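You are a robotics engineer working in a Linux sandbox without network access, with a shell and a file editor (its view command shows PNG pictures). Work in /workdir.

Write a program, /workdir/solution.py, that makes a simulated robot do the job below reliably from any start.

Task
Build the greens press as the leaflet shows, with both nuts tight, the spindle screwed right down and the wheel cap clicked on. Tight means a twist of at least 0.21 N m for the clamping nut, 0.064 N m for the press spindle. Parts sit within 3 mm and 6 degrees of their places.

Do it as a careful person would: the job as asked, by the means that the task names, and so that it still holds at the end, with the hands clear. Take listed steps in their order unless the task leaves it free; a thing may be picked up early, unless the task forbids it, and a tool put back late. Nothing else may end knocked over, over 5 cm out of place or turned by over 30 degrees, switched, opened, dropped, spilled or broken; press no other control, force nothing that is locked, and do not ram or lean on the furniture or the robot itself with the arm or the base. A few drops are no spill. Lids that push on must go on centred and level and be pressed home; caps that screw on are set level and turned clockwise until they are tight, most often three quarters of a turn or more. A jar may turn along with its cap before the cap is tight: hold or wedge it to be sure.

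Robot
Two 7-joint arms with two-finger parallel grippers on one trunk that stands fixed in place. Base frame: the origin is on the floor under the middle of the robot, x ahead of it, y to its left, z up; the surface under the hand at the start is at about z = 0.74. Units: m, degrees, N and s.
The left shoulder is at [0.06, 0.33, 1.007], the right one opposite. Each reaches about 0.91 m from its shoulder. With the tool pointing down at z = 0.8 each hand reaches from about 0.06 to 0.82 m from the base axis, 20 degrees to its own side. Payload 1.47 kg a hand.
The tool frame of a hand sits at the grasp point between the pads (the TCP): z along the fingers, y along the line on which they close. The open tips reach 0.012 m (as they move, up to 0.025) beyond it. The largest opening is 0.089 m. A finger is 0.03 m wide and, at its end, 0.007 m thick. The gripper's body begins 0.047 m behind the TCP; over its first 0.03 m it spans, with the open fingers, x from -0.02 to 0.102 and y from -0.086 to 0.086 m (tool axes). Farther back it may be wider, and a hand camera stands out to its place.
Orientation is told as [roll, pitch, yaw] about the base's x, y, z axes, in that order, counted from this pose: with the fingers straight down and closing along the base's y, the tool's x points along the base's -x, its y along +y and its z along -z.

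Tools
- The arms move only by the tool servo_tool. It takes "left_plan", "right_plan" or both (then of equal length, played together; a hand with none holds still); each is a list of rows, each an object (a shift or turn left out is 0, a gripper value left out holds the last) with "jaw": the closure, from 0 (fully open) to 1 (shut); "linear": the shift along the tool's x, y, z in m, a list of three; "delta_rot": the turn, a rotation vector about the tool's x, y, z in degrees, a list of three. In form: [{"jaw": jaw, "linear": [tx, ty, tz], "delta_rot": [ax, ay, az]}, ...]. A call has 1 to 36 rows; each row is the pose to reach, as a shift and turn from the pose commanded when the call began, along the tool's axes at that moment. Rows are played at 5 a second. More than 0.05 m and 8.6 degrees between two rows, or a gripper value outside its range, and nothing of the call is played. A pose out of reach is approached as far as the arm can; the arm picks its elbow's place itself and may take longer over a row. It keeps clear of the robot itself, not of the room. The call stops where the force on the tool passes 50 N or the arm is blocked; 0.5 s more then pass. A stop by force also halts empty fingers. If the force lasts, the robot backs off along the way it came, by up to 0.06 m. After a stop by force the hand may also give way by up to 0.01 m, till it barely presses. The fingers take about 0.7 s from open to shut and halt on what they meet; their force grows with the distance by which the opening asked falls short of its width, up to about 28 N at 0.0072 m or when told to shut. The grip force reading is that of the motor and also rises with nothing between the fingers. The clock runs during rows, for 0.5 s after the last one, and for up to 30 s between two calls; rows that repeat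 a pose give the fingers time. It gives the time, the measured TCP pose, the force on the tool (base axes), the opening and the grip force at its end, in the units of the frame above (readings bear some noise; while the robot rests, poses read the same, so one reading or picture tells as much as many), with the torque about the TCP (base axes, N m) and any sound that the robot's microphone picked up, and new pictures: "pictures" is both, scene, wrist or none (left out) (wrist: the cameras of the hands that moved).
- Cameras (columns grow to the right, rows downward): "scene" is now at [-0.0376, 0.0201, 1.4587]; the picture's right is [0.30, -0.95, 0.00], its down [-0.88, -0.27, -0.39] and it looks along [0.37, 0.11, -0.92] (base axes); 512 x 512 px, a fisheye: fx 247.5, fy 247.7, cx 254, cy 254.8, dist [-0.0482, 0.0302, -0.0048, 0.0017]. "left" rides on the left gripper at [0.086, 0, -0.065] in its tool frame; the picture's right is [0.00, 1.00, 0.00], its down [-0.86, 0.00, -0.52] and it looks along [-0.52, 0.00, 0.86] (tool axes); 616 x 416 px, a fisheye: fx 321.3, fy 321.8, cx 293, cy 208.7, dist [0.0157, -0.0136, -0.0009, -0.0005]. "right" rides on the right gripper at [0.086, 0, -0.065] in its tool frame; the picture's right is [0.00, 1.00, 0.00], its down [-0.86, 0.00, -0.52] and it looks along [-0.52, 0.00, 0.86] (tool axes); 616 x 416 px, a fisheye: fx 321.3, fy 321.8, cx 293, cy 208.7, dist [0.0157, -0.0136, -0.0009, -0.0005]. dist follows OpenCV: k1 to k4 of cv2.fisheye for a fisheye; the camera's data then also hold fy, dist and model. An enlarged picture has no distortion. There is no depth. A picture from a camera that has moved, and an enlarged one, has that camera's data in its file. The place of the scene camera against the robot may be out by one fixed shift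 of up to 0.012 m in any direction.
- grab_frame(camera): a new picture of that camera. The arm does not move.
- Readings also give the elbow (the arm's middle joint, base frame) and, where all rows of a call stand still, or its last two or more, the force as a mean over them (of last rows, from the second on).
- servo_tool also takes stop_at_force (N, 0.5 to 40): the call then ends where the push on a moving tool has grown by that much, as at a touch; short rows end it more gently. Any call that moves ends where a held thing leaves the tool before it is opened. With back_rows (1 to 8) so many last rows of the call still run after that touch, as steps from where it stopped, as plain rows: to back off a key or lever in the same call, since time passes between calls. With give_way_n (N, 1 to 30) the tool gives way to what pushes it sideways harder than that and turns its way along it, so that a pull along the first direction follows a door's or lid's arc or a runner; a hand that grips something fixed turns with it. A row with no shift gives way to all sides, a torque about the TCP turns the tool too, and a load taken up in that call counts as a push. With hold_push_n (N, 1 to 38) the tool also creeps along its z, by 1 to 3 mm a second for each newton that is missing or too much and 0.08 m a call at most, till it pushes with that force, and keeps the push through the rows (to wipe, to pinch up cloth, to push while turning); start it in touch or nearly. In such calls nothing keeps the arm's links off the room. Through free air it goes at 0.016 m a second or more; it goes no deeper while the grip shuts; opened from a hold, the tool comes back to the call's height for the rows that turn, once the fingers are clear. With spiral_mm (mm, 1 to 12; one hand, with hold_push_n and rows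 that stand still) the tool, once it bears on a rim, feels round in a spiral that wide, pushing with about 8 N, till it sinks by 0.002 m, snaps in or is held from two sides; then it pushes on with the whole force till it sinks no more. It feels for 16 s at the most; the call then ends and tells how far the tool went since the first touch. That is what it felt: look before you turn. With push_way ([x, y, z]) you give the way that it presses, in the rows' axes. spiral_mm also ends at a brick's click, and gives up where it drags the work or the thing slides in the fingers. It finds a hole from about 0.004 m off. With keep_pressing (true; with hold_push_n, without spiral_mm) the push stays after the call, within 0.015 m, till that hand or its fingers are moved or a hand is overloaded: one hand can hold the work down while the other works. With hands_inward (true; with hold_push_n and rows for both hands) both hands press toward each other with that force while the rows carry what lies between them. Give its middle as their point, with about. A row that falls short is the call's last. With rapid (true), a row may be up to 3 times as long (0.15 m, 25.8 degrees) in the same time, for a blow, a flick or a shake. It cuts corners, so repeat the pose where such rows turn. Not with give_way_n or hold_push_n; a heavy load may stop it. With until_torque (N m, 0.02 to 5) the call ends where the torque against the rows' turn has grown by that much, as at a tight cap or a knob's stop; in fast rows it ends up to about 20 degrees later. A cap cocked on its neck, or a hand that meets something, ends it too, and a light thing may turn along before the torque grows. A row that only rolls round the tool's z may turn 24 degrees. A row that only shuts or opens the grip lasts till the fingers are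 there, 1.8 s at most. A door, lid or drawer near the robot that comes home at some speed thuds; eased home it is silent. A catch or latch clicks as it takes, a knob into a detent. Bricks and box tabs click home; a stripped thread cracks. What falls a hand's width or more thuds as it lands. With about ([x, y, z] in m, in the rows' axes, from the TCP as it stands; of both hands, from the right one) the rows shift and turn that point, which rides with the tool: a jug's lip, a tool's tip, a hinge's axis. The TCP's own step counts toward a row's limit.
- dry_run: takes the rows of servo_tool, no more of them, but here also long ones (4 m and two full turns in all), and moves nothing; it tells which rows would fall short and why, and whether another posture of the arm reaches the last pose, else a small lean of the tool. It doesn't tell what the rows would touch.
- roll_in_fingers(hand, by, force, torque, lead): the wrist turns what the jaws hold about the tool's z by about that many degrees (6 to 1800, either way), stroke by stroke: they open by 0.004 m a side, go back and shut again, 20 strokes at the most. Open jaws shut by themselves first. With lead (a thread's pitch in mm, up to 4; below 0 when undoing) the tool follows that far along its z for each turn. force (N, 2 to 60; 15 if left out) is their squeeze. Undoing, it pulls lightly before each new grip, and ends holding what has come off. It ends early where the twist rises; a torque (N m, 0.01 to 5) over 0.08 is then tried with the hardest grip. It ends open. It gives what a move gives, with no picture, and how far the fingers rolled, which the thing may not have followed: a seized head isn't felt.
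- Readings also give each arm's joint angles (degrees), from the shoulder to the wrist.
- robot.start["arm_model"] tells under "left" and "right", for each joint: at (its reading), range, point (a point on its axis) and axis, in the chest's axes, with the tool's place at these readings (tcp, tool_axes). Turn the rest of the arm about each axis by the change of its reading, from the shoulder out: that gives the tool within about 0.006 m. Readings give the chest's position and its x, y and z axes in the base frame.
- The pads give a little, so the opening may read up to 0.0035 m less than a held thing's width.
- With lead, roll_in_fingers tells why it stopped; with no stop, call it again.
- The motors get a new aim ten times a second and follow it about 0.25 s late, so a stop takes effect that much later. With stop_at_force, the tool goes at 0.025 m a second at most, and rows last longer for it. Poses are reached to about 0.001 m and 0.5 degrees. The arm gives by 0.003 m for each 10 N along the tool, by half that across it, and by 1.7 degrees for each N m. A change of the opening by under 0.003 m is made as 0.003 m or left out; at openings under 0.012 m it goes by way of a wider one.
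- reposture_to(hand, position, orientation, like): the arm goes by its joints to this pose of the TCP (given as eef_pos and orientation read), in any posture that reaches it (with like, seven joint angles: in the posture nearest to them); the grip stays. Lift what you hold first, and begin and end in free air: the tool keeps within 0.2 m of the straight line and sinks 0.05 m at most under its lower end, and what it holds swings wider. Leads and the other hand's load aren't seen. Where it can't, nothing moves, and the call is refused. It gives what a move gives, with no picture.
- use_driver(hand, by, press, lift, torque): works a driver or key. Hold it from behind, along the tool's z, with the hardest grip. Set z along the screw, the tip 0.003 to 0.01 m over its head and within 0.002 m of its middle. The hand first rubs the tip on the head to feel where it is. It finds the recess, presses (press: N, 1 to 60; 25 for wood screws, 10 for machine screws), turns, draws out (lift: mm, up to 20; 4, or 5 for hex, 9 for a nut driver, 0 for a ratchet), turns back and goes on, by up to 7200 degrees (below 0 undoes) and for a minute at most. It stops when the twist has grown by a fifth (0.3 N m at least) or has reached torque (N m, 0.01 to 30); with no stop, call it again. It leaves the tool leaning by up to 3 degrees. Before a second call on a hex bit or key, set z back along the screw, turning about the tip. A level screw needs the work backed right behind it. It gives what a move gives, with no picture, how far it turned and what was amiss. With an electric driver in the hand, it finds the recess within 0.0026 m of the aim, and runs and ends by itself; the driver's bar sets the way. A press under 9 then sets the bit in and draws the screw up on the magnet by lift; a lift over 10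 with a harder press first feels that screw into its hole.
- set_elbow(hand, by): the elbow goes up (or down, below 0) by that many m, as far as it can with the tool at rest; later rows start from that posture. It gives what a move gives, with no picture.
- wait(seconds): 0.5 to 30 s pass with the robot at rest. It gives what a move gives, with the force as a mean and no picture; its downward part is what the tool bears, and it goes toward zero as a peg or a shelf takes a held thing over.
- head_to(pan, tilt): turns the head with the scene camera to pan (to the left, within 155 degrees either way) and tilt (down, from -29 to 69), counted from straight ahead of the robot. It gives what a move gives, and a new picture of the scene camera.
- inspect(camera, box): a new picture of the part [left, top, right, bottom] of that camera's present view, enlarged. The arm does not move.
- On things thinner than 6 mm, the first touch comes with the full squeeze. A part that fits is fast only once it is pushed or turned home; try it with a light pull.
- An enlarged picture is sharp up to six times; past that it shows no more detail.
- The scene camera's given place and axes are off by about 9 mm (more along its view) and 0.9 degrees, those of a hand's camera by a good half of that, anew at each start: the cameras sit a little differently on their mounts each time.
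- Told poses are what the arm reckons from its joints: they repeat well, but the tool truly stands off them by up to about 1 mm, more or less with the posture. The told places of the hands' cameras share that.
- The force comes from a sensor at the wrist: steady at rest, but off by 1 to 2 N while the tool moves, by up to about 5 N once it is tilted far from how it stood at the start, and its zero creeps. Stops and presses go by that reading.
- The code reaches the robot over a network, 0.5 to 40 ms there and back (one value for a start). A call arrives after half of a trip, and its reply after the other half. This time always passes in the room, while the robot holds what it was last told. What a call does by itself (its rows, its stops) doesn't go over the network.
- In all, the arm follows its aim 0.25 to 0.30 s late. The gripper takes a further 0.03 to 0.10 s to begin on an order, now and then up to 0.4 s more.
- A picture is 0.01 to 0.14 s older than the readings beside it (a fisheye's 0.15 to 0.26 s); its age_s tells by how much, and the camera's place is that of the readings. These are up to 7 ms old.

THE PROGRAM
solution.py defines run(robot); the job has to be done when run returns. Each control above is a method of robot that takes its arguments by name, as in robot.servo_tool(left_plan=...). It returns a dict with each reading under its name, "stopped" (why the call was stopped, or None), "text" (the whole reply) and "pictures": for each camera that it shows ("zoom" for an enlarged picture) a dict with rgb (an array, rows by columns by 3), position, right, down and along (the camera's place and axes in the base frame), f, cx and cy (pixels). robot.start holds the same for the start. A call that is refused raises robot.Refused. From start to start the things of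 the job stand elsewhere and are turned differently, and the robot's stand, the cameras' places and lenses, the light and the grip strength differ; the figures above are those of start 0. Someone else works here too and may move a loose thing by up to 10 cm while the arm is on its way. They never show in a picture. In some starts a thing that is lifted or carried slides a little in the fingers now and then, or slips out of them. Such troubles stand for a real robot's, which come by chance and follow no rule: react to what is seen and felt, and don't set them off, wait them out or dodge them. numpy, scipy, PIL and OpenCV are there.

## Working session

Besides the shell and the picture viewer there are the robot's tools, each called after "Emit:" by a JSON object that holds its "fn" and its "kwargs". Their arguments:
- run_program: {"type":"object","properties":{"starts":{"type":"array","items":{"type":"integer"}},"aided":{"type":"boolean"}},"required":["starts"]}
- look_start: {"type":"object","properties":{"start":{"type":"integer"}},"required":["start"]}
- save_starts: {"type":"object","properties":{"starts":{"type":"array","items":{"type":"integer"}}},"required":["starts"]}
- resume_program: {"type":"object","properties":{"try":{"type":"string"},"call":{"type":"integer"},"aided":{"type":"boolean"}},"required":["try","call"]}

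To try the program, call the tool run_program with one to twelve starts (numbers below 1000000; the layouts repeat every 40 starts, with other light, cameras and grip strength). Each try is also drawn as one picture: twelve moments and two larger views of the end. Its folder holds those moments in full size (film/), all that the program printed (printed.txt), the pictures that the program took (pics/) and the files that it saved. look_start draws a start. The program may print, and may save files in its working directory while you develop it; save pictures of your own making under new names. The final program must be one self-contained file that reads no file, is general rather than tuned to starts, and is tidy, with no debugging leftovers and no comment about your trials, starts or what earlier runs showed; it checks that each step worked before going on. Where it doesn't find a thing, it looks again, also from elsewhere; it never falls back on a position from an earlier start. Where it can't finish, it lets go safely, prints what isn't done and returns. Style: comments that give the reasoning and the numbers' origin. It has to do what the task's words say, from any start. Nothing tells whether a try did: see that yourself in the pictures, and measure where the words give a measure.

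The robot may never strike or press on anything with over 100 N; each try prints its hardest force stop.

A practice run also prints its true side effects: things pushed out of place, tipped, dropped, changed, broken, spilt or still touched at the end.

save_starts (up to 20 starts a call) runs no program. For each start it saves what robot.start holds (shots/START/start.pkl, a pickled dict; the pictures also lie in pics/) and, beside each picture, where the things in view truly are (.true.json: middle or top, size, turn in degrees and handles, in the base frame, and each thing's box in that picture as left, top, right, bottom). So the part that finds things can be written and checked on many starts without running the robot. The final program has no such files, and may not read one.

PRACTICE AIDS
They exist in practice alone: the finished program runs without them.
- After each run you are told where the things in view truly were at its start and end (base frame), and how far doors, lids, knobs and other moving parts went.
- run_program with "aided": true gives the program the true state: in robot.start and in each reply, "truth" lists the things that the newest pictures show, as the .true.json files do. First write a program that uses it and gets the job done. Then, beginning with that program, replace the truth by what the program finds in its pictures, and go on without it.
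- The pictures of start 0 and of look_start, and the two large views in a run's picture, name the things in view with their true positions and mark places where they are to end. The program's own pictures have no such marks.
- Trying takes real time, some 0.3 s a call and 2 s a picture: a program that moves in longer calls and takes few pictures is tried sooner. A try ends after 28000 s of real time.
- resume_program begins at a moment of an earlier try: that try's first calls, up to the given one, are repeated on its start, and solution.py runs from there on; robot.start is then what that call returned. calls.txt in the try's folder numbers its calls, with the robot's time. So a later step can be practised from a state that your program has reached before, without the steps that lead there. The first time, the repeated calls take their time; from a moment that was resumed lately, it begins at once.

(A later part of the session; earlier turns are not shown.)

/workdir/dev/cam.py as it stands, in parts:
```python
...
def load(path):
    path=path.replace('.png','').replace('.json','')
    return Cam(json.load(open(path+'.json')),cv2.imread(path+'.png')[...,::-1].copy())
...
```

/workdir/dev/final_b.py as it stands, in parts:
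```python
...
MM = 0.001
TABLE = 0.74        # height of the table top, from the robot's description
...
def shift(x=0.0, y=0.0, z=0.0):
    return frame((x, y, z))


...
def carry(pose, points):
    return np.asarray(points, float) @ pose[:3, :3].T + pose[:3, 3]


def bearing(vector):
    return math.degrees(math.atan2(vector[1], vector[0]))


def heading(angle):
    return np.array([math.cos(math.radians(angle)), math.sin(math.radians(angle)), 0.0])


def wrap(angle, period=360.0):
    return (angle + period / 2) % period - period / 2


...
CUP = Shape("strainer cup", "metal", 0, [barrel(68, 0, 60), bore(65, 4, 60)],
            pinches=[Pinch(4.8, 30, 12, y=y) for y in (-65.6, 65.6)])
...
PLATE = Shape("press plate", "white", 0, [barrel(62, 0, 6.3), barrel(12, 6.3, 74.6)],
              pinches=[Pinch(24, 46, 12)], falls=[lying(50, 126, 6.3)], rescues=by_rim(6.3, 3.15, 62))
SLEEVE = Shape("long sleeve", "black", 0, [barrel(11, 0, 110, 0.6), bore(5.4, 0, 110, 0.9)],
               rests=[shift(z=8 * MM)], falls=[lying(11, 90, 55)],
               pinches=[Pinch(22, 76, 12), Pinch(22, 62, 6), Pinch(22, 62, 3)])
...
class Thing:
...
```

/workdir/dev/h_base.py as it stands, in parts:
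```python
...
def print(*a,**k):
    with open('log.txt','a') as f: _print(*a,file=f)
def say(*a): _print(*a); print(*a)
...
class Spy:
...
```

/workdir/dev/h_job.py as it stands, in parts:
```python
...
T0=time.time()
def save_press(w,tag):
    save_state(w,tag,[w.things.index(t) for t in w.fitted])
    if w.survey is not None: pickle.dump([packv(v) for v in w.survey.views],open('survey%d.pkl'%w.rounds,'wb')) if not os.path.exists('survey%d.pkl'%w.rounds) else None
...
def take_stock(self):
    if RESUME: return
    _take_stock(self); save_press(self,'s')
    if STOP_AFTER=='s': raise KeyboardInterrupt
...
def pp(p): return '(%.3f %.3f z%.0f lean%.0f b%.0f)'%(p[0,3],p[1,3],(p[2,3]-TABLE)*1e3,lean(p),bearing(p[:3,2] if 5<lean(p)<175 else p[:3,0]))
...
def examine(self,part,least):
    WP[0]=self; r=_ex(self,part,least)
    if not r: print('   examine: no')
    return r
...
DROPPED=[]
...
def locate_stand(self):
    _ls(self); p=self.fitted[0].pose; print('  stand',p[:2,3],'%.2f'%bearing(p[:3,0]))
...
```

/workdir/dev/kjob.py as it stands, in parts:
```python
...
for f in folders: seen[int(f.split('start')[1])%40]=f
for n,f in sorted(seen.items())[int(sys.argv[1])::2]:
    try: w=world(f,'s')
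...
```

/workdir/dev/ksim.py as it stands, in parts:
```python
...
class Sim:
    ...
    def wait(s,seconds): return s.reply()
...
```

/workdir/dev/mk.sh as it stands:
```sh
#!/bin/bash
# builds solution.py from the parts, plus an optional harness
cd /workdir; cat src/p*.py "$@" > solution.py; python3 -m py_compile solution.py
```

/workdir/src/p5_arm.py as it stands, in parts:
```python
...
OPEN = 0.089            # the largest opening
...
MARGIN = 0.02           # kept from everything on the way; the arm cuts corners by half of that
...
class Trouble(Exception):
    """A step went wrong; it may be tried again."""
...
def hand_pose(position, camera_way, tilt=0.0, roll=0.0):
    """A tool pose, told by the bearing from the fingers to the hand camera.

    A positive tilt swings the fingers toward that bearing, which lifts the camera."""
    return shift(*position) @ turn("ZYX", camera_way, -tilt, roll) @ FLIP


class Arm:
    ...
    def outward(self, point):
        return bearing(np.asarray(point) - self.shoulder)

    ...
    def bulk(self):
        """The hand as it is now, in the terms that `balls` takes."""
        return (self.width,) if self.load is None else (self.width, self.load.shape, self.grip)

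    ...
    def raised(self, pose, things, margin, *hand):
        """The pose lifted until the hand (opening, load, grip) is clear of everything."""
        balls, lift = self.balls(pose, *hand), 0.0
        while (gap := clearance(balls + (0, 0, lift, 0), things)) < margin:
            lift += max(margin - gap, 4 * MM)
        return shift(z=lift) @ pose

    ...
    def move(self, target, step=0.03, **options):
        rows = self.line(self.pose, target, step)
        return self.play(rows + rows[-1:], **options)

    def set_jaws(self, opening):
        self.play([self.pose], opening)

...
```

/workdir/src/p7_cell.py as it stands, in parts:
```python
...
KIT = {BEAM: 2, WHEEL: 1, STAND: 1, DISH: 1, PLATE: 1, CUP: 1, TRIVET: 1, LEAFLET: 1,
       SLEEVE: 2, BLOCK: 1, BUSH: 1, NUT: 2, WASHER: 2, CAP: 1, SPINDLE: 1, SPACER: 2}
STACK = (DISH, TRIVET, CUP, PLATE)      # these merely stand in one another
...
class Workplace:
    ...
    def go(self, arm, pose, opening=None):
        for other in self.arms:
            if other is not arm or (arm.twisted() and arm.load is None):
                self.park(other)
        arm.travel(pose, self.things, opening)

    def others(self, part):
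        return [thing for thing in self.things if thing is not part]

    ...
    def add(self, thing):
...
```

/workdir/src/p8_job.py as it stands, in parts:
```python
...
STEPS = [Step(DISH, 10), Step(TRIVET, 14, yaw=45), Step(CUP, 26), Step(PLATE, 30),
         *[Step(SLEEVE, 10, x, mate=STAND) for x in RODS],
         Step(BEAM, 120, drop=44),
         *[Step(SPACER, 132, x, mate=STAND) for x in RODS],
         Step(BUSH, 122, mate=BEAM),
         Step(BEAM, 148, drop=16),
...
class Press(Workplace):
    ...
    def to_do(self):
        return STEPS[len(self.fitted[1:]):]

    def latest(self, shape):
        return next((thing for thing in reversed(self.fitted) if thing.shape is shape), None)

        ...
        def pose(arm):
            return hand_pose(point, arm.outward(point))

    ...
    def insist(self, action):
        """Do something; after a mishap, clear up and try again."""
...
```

```bash
cd /workdir; cat dev/ksim.py | cut -c1-200 | head -70; (timeout 560 python3 dev/kjob.py 0 > /tmp/k0.txt 2>&1 & timeout 560 python3 dev/kjob.py 1 > /tmp/k1.txt 2>&1; wait); cat /tmp/k0.txt /tmp/k1.txt
```

```text
exec(open('/workdir/dev/kin.py').read())
import time
class Sim:
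    class Refused(Exception): pass
    def __init__(s):
        s.start=pickle.load(open('/workdir/shots/0/start.pkl','rb')); s.K={k:Kin(k) for k in ('left','right')}; s.q={k:np.radians(s.start[k+'_joint angles']) for k in s.K}
        s.w={k:.089 for k in s.K}; s.grab=.03; s.reset()
    def reset(s): s.jmax=np.zeros(7); s.short=0; s.low=9; s.trace=[]; s.repos=0
    def reply(s):
        r={'text':'','stopped':None}
        for k in s.K:
            T=s.K[k].fk(s.q[k])[0]; y,p,ro=Rotation.from_matrix((T@inverse(turn('Y',180)))[:3,:3]).as_euler('ZYX',degrees=True)
            r.update({k+'_eef_pos':T[:3,3].tolist(),k+'_orientation':[ro,p,y],k+'_width':s.w[k],k+'_contact_force':[0,0,0],k+'_joint angles':np.degrees(s.q[k]).tolist()})
        return r
    def servo_tool(s,left_plan=None,right_plan=None,**o):
        k='left' if left_plan else 'right'; rows=left_plan or right_plan; K=s.K[k]; T=K.fk(s.q[k])[0]
        G=[T@small(np.r_[r['linear'],r['delta_rot']]) for r in rows]; qs=K.follow(s.q[k],G,sub=1,lam=1e-4)
        if 'jaw' in rows[0]: s.w[k]=s.grab if rows[0]['jaw']==1 else .089*(1-rows[0]['jaw'])
        s.q[k]=qs[-1]; s.jmax=np.maximum(s.jmax,np.degrees(np.abs(qs)).max(0))
        s.short+=int((np.minimum(qs-K.lim[:,0],K.lim[:,1]-qs)<.02).any()); s.low=min(s.low,min(K.fk(q)[2][3][2] for q in qs[::3]))
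        s.trace.append((k[0],sys._getframe(2).f_code.co_name,len(rows),np.degrees(qs[-1]).round().astype(int))); return s.reply()
    def set_elbow(s,hand,by):
        K=s.K[hand]; q=s.q[hand]; G,J,P=K.fk(q); z0=P[3][2]
        for i in range(60):
            T,J,P=K.fk(q); n=np.linalg.svd(J)[2][-1]; g=(K.fk(q+.01*n)[2][3][2]-P[3][2])/.01
            if abs(g)<.012 or P[3][2]-z0>by: break
            q2=q+np.sign(g)*.05*n
            if (np.minimum(q2-K.lim[:,0],K.lim[:,1]-q2)<.0).any(): break
            q=K.follow(q2,[G],sub=1)[-1]
        s.q[hand]=q; s.trace.append((hand[0],'elbow',0,np.degrees(q).round().astype(int))); return s.reply()
    def reposture_to(s,hand,position,orientation,like):
        G=shift(*position)@turn('ZYX',*orientation[::-1])@turn('Y',180); K=s.K[hand]; s.q[hand]=K.follow(np.radians(like),[G]*3,sub=20)[-1]; s.repos+=1; return s.reply()
    def wait(s,seconds): return s.reply()
Arm.close_up=lambda *a:None
Workplace.measure=lambda self,v,t,*a,**k:(t.pose,1.)
def _reloc(self,part):
    l=lean(part.pose); f=part.foot(); b=bearing(part.pose[:3,2])
    part.pose=standing(*f[:2]) if l<(80 if part.shape is WHEEL else 50) else standing(*f[:2],TABLE,b)@(part.shape.falls or part.shape.rests)[0]
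Workplace.relocate=_reloc
_take=Workplace.take
def take(self,g): self.robot.grab=g.pinch.width; self.log.append('%s%s'%(g.arm.side[0],(g.arm.angles(g.pose)-(g.arm.outward(g.pose[:3,3]),0,0)).round().astype(int))); _take(self,g)
Workplace.take=take
_sd=Workplace.set_down
def sd(self,arm,spot,*a):
    p=spot@inverse(arm.grip); self.log.append('>%s@%.2f'%((arm.angles(p)-(arm.outward(p[:3,3]),0,0)).round().astype(int),np.linalg.norm((p[:3,3]-arm.shoulder)[:2]))); _sd(self,arm,spot,*a)
Workplace.set_down=sd
def world(run,tag):
    w0,_=state(run,tag); r=Sim(); r.start={**r.start,**r.reply()}; w=Press(r); w.things,w.loose,w.survey=w0.things,w0.loose,w0.survey
    for a in w.arms: a.unwind()
    for a in w.arms: w.park(a)
    w.q0=dict(r.q); return w
def trial(w,part,pose,seat,verbose=0):
    r=w.robot; r.q=dict(w.q0); r.w={k:.089 for k in r.w}
    for a in w.arms: a.read(r.reply()); a.load=None
    if part not in w.things: w.things.append(part); w.loose.append(part)
    part.pose=pose; r.reset(); w.log=[]; t=time.time(); res='loop'; m=part.middle()
    try:
        for i in range(5):
            mv=lean(part.pose)<1 and plan_move(part,seat,[w.fitter],w.things,SLANTS_TO_FIT)
            if mv: res='ok'; break
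            w.bring_closer(part,seat,w.fitter)
        for a in w.arms: w.park(a)
    except Trouble as e: res=str(e)[:30]
    bad=r.short>0 or res!='ok'
    if bad or verbose: print('BAD' if bad else '   ',part.shape.name.split()[1],m[:2].round(2),'b%.0f l%.0f'%(bearing(pose[:3,2]),lean(pose)),res,' '.join(w.log).replace('  ',' '),'jmax',r.jmax.round(
    return bad,r.repos,i
def batch(cases,runs,n,seed=0,verbose=0):
    rng=np.random.default_rng(seed); tot=[]
    for run in runs:
      for shape,si,rest,tag,wide in cases:
048_start320 [] moves 19 repos 0 [ 94  69  68 155  61 111 137] 9s
048_start322 [] moves 21 repos 0 [ 79  64  76 151  97  85 105] 27s
048_start324 [] moves 19 repos 0 [ 71  60  57 152  89  86  99] 7s
048_start326 [] moves 21 repos 1 [102  66 105 146  44  89  91] 7s
048_start328 [] moves 19 repos 1 [106  57 115 152  97  91  98] 6s
048_start330 [] moves 23 repos 0 [ 68  69  60 137  93  89  96] 9s
051_start332 [] moves 19 repos 0 [ 63  73  57 144  83  89 106] 6s
050_start334 [] moves 22 repos 0 [103  62  90 150  99  86  99] 29s
050_start336 [] moves 20 repos 0 [ 60  53  44 156  72  82 134] 8s
044_start258 [] moves 19 repos 0 [ 62  56  47 156  92  84 101] 6s
046_start300 [] moves 22 repos 0 [110  77  67 152  97  92 130] 26s
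046_start302 [] moves 19 repos 0 [ 78  74  59 145  90  82 100] 6s
046_start304 [] moves 20 repos 1 [103  73 109 150  44  88 128] 5s
046_start306 [] moves 19 repos 0 [ 78  56  53 156  93  84 127] 6s
046_start308 [] moves 20 repos 1 [101  63 103 156  58 104 136] 8s
046_start310 [] moves 22 repos 1 [106  64 116 147  92  85 103] 26s
048_start321 [] moves 20 repos 0 [ 40  65  47 153  94  84 104] 6s
048_start323 ["square bush: the right hand didn't arrive: the arm fell short"] moves 10 repos 0 [ 57 104  32 154  53 141  84] 4s
048_start325 [] moves 20 repos 0 [ 57  75  41 154  91  89 133] 25s
048_start327 [] moves 23 repos 0 [107  76  78 140  61  89 136] 9s
048_start329 [] moves 20 repos 1 [105  70 109 155  50 108  97] 7s
048_start331 [] moves 20 repos 0 [ 77  67  64 151  88  85  98] 7s
051_start333 [] moves 20 repos 0 [ 68  61  61 155  97  84 121] 8s
051_start335 [] moves 22 repos 0 [ 62  73  51 142  90  86 103] 8s
051_start337 [] moves 20 repos 1 [100  71  97 153  68  93 125] 7s
044_start259 ['AttributeError("\'Sim\' object has no attribute \'grab_frame\'")'] moves 7 repos 0 [ 42  46  32 156  58  94  80] 3s
046_start301 [] moves 20 repos 1 [109  64  93 154  68  95 138] 8s
046_start303 [] moves 21 repos 0 [ 61  74  52 141  62  87 118] 6s
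046_start305 [] moves 20 repos 0 [ 49  66  47 153  53 105  98] 7s
046_start307 [] moves 19 repos 0 [ 87  56  63 154  58  84 104] 5s
046_start309 [] moves 22 repos 0 [ 89  66  60 153  99  87  94] 27s
046_start311 [] moves 20 repos 0 [ 59  71  48 142  94  88  90] 6s
```

```bash
cd /workdir; grep -n "src/" dev/*.py | grep -v '^dev/final' | cut -c1-160; sed -i 's#for n,f in sorted(seen.items())\[int(sys.argv\[1\])::2\]:#for n,f in (sorted(seen.items())[int(sys.argv[1])::2] if len(sys.argv[1])<2 else enumerate(sys.argv[1:])):#' dev/kjob.py; mv src src_new; cp -r src_bak9 src; python3 dev/kjob.py 048_start323 044_start259; rm -rf src; mv src_new src
```

```text
dev/ed.py:1:def _p(f): return f if '/' in f else '/workdir/src/%s.py'%f
dev/flt.py:2:exec(''.join(open(f).read() for f in sorted(glob.glob('/workdir/src/p*.py')))); exec(open('/workdir/dev/h_base.py').read().split('_measure=Workplac
dev/tools.py:6:for f in sorted(glob.glob('/workdir/src/p*.py')): exec(compile(open(f).read(),f,'exec'))
048_start323 ["square bush: the right hand didn't arrive: the arm fell short"] moves 10 repos 0 [ 56 104  32 154  52 141  84] 3s
044_start259 ['AttributeError("\'Sim\' object has no attribute \'grab_frame\'")'] moves 7 repos 0 [ 42  46  32 156  58  91  80] 3s
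```

```bash
cd /workdir; cat > dev/h_t3.py <<'E'

STOP_AFTER=5; STEP_LIMIT=2400
MODE=[None]; DONE=set()
def pick_mode():
    m=0
    while True:
        try: os.mkdir('/workdir/dev/modes/%d'%m); return m
        except FileExistsError: m+=1
_take3=Workplace.take
def take3(self,g):
    sh=g.thing.shape; d={CUP:20,PLATE:20,SLEEVE:26}.get(sh,0)*MM
    if MODE[0]==0 and d and sh not in DONE and sys._getframe(1).f_code.co_name=='bring':
        DONE.add(sh); hold=g.hold; g.hold=shift(z=d)@hold; print('  SLIDE',sh.name)
        try: _take3(self,g)
        finally: g.hold=hold
        g.arm.grip=g.arm.grip@shift(z=d)
    else: _take3(self,g)
Workplace.take=take3
_aim3=Workplace.aim_at
def aim3(self,arm,seat,mate):
    if MODE[0]==1 and arm.load.shape is SLEEVE and not DONE:
        DONE.add(1); c=self.latest(CUP).pose[:3,3]; way=bearing(self.fitted[0].pose[:3,1]); way=arm.outward(c)+wrap(way-arm.outward(c),180)
        g=arm.grip; p=hand_pose((0,0,0),way,35); foot=carry(p@g,(0,0,0)); tgt=np.r_[c[:2],TABLE+.06]+.035*heading(way+90)+.03*heading(way)
        p=shift(*(tgt-foot))@p; self.go(arm,arm.raised(p,self.others(arm.load),MARGIN,*arm.bulk())); arm.move(p,5*MM,stop_at_force=4)
        arm.set_jaws(.04); arm.move(arm.pose@shift(z=-.06)); arm.move(arm.raised(arm.pose,self.things,MARGIN,OPEN)); arm.set_jaws(0); print('  DROPPED IN CUP'); raise Trouble('test drop')
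    return _aim3(self,arm,seat,mate)
Workplace.aim_at=aim3
_det3=Workplace.detour
def det3(self,arm,goal):
    r=list(_det3(self,arm,goal))
    if r: print('  DETOUR',pp(arm.pose),pp(r[0]),pp(goal))
    return r
Workplace.detour=det3
_run3=run
def run(robot):
    if robot.start.get('t',0)<100:
        MODE[0]=pick_mode()%2; say('MODE',MODE[0]); return _run3(robot)
    st=dict(robot.wait(seconds=.5)); st['pictures']={s:robot.grab_frame(camera=s)['pictures'][s] for s in('left','right')}
    robot=Spy(robot); robot.start=st
    try:
        w=Press(robot); kit=dict(KIT)
        for s in (*STACK,SLEEVE): KIT[s]=0
        w.take_stock(); KIT.update(kit); w.locate_stand()
        for step in STEPS[:5]:
            t=Thing(step.shape,w.fitted[0].pose@step.seat); w.things.append(t); w.fitted.append(t)
        t=w.fitted[-1]
        if not w.examine(t,.6): t.pose=w.fitted[0].pose@STEPS[5].seat; STEPS[4],STEPS[5]=STEPS[5],STEPS[4]
        save_press(w,'f')
        while w.to_do(): w.insist(w.advance)
    except KeyboardInterrupt: pass
    except Exception: say(traceback.format_exc())
    say('calls',robot.n,'t%.0f'%(time.time()-T0))
E
rm -rf dev/modes; mkdir dev/modes; chmod 777 dev/modes; dev/mk.sh dev/h_base.py dev/h_job.py dev/h_t3.py
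```

```text
(no output)
```

Emit:
{"fn": "resume_program", "kwargs": {"try": "052_start352", "call": 921}}

```text
start 352: the program ran to its end; ended at 2734 s after 475 calls; force stops 0; side effects: none; picture: runs/054_start352/film.png
truly, at the start (base frame, m): press stand middle [0.498, 0.232, 0.83], turned -92.0 degrees; drip dish middle [0.587, 0.477, 0.754], turned -83.0 degrees; cross trivet middle [0.363, 0.693, 0.746], turned -169.0 degrees; strainer cup middle [0.358, 0.508, 0.77], turned 92.0 degrees; press plate middle [0.542, 0.009, 0.777], turned -85.0 degrees; long sleeve middle [0.545, 0.66, 0.803], turned -127.0 degrees; cross beam middle [0.294, 0.257, 0.746], turned -85.0 degrees; short spacer middle [0.295, -0.004, 0.748], turned -36.0 degrees; thick washer middle [0.361, -0.106, 0.744], turned -104.0 degrees; long sleeve middle [0.511, 0.615, 0.803], turned -127.0 degrees; cross beam middle [0.371, 0.254, 0.746], turned -90.0 degrees; short spacer middle [0.5, -0.216, 0.748], turned 21.0 degrees; thick washer middle [0.272, -0.131, 0.744], turned -35.0 degrees; square bush middle [0.693, -0.1, 0.753], turned -2.0 degrees; hand wheel middle [0.392, 0.005, 0.749], turned -98.0 degrees; clamping nut middle [0.496, -0.095, 0.748], turned -16.0 degrees
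truly, at the end (base frame, m): press stand middle [0.498, 0.231, 0.83], turned -92.0 degrees; drip dish middle [0.498, 0.231, 0.764], turned -176.0 degrees; strainer cup middle [0.498, 0.232, 0.796], turned -40.0 degrees; press plate middle [0.497, 0.232, 0.807], turned -34.0 degrees; long sleeve middle [0.494, 0.126, 0.805], turned 65.0 degrees; cross beam middle [0.294, 0.257, 0.746], turned -85.0 degrees; thick washer middle [0.361, -0.106, 0.744], turned -104.0 degrees; long sleeve middle [0.502, 0.336, 0.805], turned -175.0 degrees; cross beam middle [0.371, 0.254, 0.746], turned -90.0 degrees; short spacer middle [0.5, -0.216, 0.748], turned 21.0 degrees; thick washer middle [0.272, -0.131, 0.744], turned -35.0 degrees; square bush middle [0.693, -0.1, 0.753], turned -2.0 degrees; hand wheel middle [0.392, 0.005, 0.749], turned -98.0 degrees; clamping nut middle [0.496, -0.095, 0.748], turned -16.0 degrees; clamping nut middle [0.385, -0.204, 0.748], turned -83.0 degrees; press spindle middle [0.651, -0.166, 0.755], turned 164.0 degrees
TROUBLE no hand can take the long sleeve to its place
TROUBLE the long sleeve had to be lifted out of the cup
TROUBLE the fingers didn't get hold of the long sleeve
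TROUBLE the long sleeve has slipped out
calls 472 t2360
```

Emit:
{"fn": "run_program", "kwargs": {"starts": [334,336]}}

```text
start 334: the program ran to its end; ended at 2396 s after 873 calls; force stops 0; side effects: none; picture: runs/055_start334/film.png
truly, at the start (base frame, m): press stand middle [0.645, 0.14, 0.83], turned -92.0 degrees; drip dish middle [0.64, 0.373, 0.754], turned -95.0 degrees; cross trivet middle [0.609, 0.608, 0.746], turned 80.0 degrees; strainer cup middle [0.422, 0.388, 0.77], turned -88.0 degrees; press plate middle [0.655, -0.11, 0.777], turned -154.0 degrees; long sleeve middle [0.767, 0.53, 0.803], turned -91.0 degrees; cross beam middle [0.388, 0.129, 0.746], turned -87.0 degrees; short spacer middle [0.368, -0.312, 0.748], turned -171.0 degrees; thick washer middle [0.488, -0.247, 0.744], turned 130.0 degrees; long sleeve middle [0.766, 0.474, 0.803], turned -91.0 degrees; cross beam middle [0.459, 0.17, 0.746], turned -92.0 degrees; short spacer middle [0.494, -0.312, 0.748], turned 50.0 degrees; thick washer middle [0.416, -0.253, 0.744], turned -145.0 degrees; square bush middle [0.835, -0.17, 0.753], turned 117.0 degrees; hand wheel middle [0.45, -0.085, 0.749], turned -98.0 degrees; clamping nut middle [0.513, -0.176, 0.748], turned -79.0 degrees
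truly, at the end (base frame, m): 
MODE 0
TROUBLE the drip dish has slipped out
TROUBLE the drip dish is nowhere to be seen
TROUBLE the drip dish is nowhere to be seen
TROUBLE the drip dish is nowhere to be seen
STEP TIMEOUT
calls 873 t2400 jmax [138.  56. 152. 150.  42.  91. 150.]

start 336: the program ran to its end; ended at 1215 s after 519 calls; force stops 0; side effects: none; picture: runs/055_start336/film.png
truly, at the start (base frame, m): press stand middle [0.548, 0.222, 0.83], turned -91.0 degrees; drip dish middle [0.572, 0.482, 0.754], turned -88.0 degrees; cross trivet middle [0.475, 0.71, 0.746], turned 107.0 degrees; strainer cup middle [0.377, 0.453, 0.77], turned -87.0 degrees; press plate middle [0.589, -0.045, 0.777], turned 89.0 degrees; long sleeve middle [0.647, 0.683, 0.803], turned -80.0 degrees; cross beam middle [0.345, 0.238, 0.746], turned -91.0 degrees; short spacer middle [0.408, -0.215, 0.748], turned -47.0 degrees; thick washer middle [0.381, -0.1, 0.744], turned -58.0 degrees; long sleeve middle [0.656, 0.628, 0.803], turned -80.0 degrees; cross beam middle [0.416, 0.238, 0.746], turned -90.0 degrees; short spacer middle [0.333, -0.174, 0.748], turned 26.0 degrees; thick washer middle [0.358, -0.038, 0.744], turned 63.0 degrees; square bush middle [0.746, -0.198, 0.753], turned -19.0 degrees; hand wheel middle [0.452, 0.018, 0.749], turned -92.0 degrees; clamping nut middle [0.487, -0.084, 0.748], turned -97.0 degrees
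truly, at the end (base frame, m): press stand middle [0.548, 0.222, 0.83], turned -91.0 degrees; drip dish middle [0.547, 0.221, 0.764], turned -179.0 degrees; strainer cup middle [0.547, 0.221, 0.796], turned -179.0 degrees; press plate middle [0.547, 0.222, 0.807], turned 107.0 degrees; long sleeve middle [0.55, 0.327, 0.805], turned -112.0 degrees; cross beam middle [0.345, 0.238, 0.746], turned -91.0 degrees; short spacer middle [0.408, -0.215, 0.748], turned -47.0 degrees; thick washer middle [0.381, -0.1, 0.744], turned -58.0 degrees; long sleeve middle [0.544, 0.117, 0.805], turned 52.0 degrees; cross beam middle [0.416, 0.238, 0.746], turned -90.0 degrees; short spacer middle [0.333, -0.174, 0.748], turned 26.0 degrees; thick washer middle [0.358, -0.038, 0.744], turned 63.0 degrees; square bush middle [0.746, -0.198, 0.753], turned -19.0 degrees; hand wheel middle [0.408, 0.047, 0.749], turned -92.0 degrees; clamping nut middle [0.487, -0.084, 0.748], turned -97.0 degrees; clamping nut middle [0.424, -0.153, 0.748], turned -165.0 degrees
MODE 1
TROUBLE test drop
TROUBLE no hand can take the long sleeve to its place
TROUBLE the long sleeve had to be lifted out of the cup
calls 519 t1362 jmax [ 82.  58.  56. 156.  74.  97. 138.]
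```

```bash
cd /workdir; cp dev/final_b.py solution.py; grep -v 'found' runs/055_start334/log.txt | cut -c1-230 | head -50
```

```text
MODE 0
  cal hand wheel [-0.001   0.0086 -0.0074 -0.1464  0.0325  0.0345] [-10.2 2.2 0.0|0.0 0.0 -0.1] True
  cal hand wheel [-0.0004  0.0028 -0.0028 -0.1114  0.1916  0.1872] [-6.7 -3.5 0.0|0.0 0.0 0.9] True
  cal hand wheel [ 0.0006 -0.0006  0.0001 -0.045  -0.1452  0.0683] [-1.5 -0.3 0.0|0.0 0.0 0.3] True
  cal hand wheel [ 0.0015 -0.0009 -0.0001 -0.1143 -0.2189 -0.144 ] [0.1 0.3 0.0|0.0 0.0 0.1] True
STATE s call 78
=== step 0 drip dish t160 call 78
  o1 locate_stand stand [-1.0 -1.0 0.0|0.0 0.0 0.0] 0.89
  o2 locate_stand stand [-1.8 -0.5 0.0|0.0 0.0 0.0] 0.65
  stand [0.6445 0.1392] 88.39
 pick drip dish left (0.642 0.373 z14 lean0 b0) [15.  0. -0.] w5 roomy t170 call 86
  o3 sight dish [-2.3 -0.3 0.0|0.0 0.0 0.0] 0.79
  o4 take dish [0.8 -0.0 0.0|-0.0 0.0 0.0] 0.77
   #97 servo l {} z237.3 F [0.4, -0.2, 0.0] w 0.0 heard: thud | stopped in row 11 (left hand): the held thing left the tool; the commanded pose is now the measured one 
TROUBLE the drip dish has slipped out
Mishap: the drip dish has slipped out.
=== step 0 drip dish t186 call 101
  o5 locate_stand stand [-0.1 0.1 0.0|0.0 0.0 0.0] 0.88
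  o6 locate_stand stand [0.1 0.1 0.0|0.0 0.0 0.0] 0.70
  stand [0.6445 0.1393] 88.44
STATE h1 call 127
  HUNT drip dish 15s round 1 0.46(0.590 0.402 z14 lean0 b-0) 0.17(0.441 0.371 z16 lean1 b0) 0.15(0.653 -0.098 z23 lean2 b-0) 0.12(0.622 0.071 z24 lean1 b-0) 0.09(0.648 0.023 z175 lean1 b0)
  o8 IDENT dish at [0.59  0.402 0.739] -> 0.39 (0.589 0.402 z14 lean0 b1)  7s
   examine: no
  o10 IDENT dish at [0.441 0.371 0.74 ] -> 0.00 (0.416 0.382 z23 lean7 b176)  5s
   examine: no
  o12 IDENT dish at [ 0.653 -0.098  0.747] -> 0.00 (0.647 -0.117 z31 lean9 b104)  7s
   examine: no
  o14 IDENT dish at [0.622 0.071 0.749] -> 0.07 (0.650 0.071 z50 lean22 b-94)  8s
   examine: no
  o16 IDENT dish at [0.648 0.023 0.9  ] -> 0.15 (0.641 0.068 z189 lean10 b-31)  8s
   examine: no
  o18 IDENT dish at [0.63  0.15  0.749] -> 0.07 (0.655 0.164 z49 lean23 b-87)  8s
   examine: no
  o20 IDENT dish at [ 0.317 -0.319  0.739] -> 0.10 (0.310 -0.361 z42 lean23 b154)  7s
   examine: no
STATE h2 call 199
  HUNT drip dish 17s round 2 0.41(0.590 0.404 z13 lean1 b0) 0.19(0.664 0.083 z24 lean0 b0) 0.15(0.667 0.197 z24 lean1 b-0) 0.07(0.643 0.021 z174 lean1 b0) 0.05(0.656 0.224 z175 lean0 b0)
  o22 IDENT dish at [0.59  0.404 0.738] -> 0.37 (0.589 0.402 z14 lean0 b0)  7s
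   examine: no
  o24 IDENT dish at [0.664 0.083 0.75 ] -> 0.09 (0.665 0.075 z52 lean22 b21)  8s
   examine: no
  o26 IDENT dish at [0.667 0.197 0.749] -> 0.08 (0.668 0.192 z51 lean22 b-23)  8s
   examine: no
  o28 IDENT dish at [0.656 0.224 0.901] -> 0.00 (0.670 0.227 z187 lean10 b31)  8s
   examine: no
  o30 IDENT dish at [0.643 0.021 0.898] -> 0.14 (0.659 0.066 z187 lean11 b28)  8s
   examine: no
   examine: no
  o32 IDENT dish at [ 0.678 -0.309  0.775] -> 0.00 (0.683 -0.329 z73 lean20 b94)  7s
```

View /workdir/runs/055_start334/film.png

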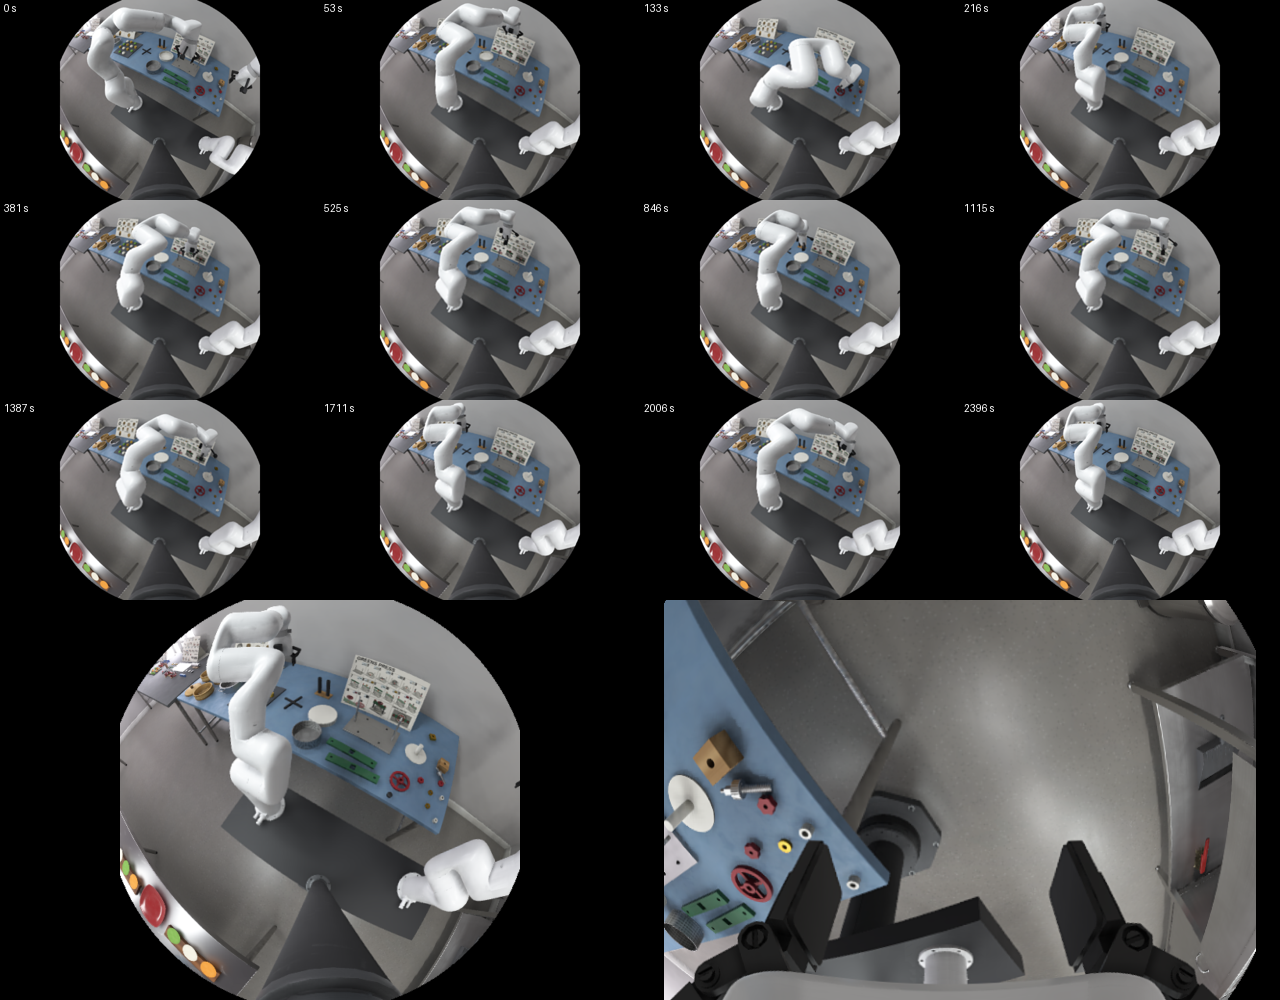

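```bash
cd /workdir; python3 dev/ov.py 055_start334 7 8; cat dev/ov.py | head; grep -h -c "slipped out" runs/0[345]*/printed.txt | sort | uniq -c; grep -h "slipped out\|left the fingers\|come along" runs/0[345]*/printed.txt | grep -v ^TROUBLE| sort | uniq -c | sort -rn | cut -c1-120;  grep -h "slipped out\|left the fingers\|come along" runs/0[345]*/printed.txt | grep ^TROUBLE| grep -v "test drop" | sort | uniq -c | sort -rn | cut -c1-120
```

```text
import sys,glob,cv2,numpy as np
d=glob.glob('/workdir/runs/%s*'%sys.argv[1])[0]; ids=[int(a) for a in sys.argv[2:]]
ims=[cv2.imread('%s/o%03d.jpg'%(d,i)) for i in ids]; n=min(4,len(ims)); H=420 if len(ims)>2 else 600
ims=[cv2.resize(i,None,fx=H/max(i.shape[:2]),fy=H/max(i.shape[:2]),interpolation=cv2.INTER_AREA) for i in ims]
ims=[np.pad(i,((0,H-i.shape[0]),(0,H-i.shape[1]),(0,0))) for i in ims]
while len(ims)%n: ims.append(ims[0]*0)
cv2.imwrite('/tmp/v.png',np.vstack([np.hstack(ims[i:i+n]) for i in range(0,len(ims),n)]))
     81 0
     14 1
      1 11
      7 2
      6 3
      1 4
      2 Mishap: the thick washer has slipped out.
      2 Mishap: the long sleeve has slipped out.
      2 Mishap: the cross trivet has slipped out.
      1 Mishap: the square bush didn't come along: stopped in row 5 (left hand): the held thing left the tool; the comma
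      1 Mishap: the long sleeve left the fingers.
      1 Mishap: the long sleeve didn't come along: stopped in row 5 (left hand): the held thing left the tool; the comma
      1 Mishap: the drip dish has slipped out.
      1 Mishap: the cross beam has slipped out.
      1 Mishap: the cross beam didn't come along: stopped in row 3 (left hand): the held thing left the tool; the comman
      7 TROUBLE the short spacer has slipped out
      7 TROUBLE the long sleeve has slipped out
      6 TROUBLE the square bush has slipped out
      5 TROUBLE the press plate has slipped out
      5 TROUBLE the hand wheel has slipped out
      5 TROUBLE the cross trivet has slipped out
      4 TROUBLE the strainer cup has slipped out
      3 TROUBLE the thick washer has slipped out
      3 TROUBLE the press spindle didn't come along: stopped in row 3 (left hand): the held thing left the tool; the com
      3 TROUBLE the cross beam has slipped out
      3 TROUBLE the clamping nut has slipped out
      2 TROUBLE the press spindle has slipped out
      2 TROUBLE the drip dish has slipped out
      1 TROUBLE the wheel cap has slipped out
      1 TROUBLE the square bush didn't come along: stopped in row 5 (left hand): the held thing left the tool; the comma
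      1 TROUBLE the press plate didn't come along: stopped in row 6 (left hand): the held thing left the tool; the comma
      1 TROUBLE the hand wheel didn't come along: stopped in row 3 (right hand): the held thing left the tool; the comma
      1 TROUBLE the drip dish didn't come along: stopped in row 4 (left hand): the held thing left the tool; the command
      1 TROUBLE the cross trivet didn't come along: stopped in row 5 (left hand): the held thing left the tool; the comm
      1 TROUBLE the cross trivet didn't come along: stopped in row 4 (left hand): the held thing left the tool; the comm
      1 TROUBLE the cross beam didn't come along: stopped in row 5 (left hand): the held thing left the tool; the comman
      1 TROUBLE the clamping nut didn't come along: stopped in row 4 (left hand): the held thing left the tool; the comm
```

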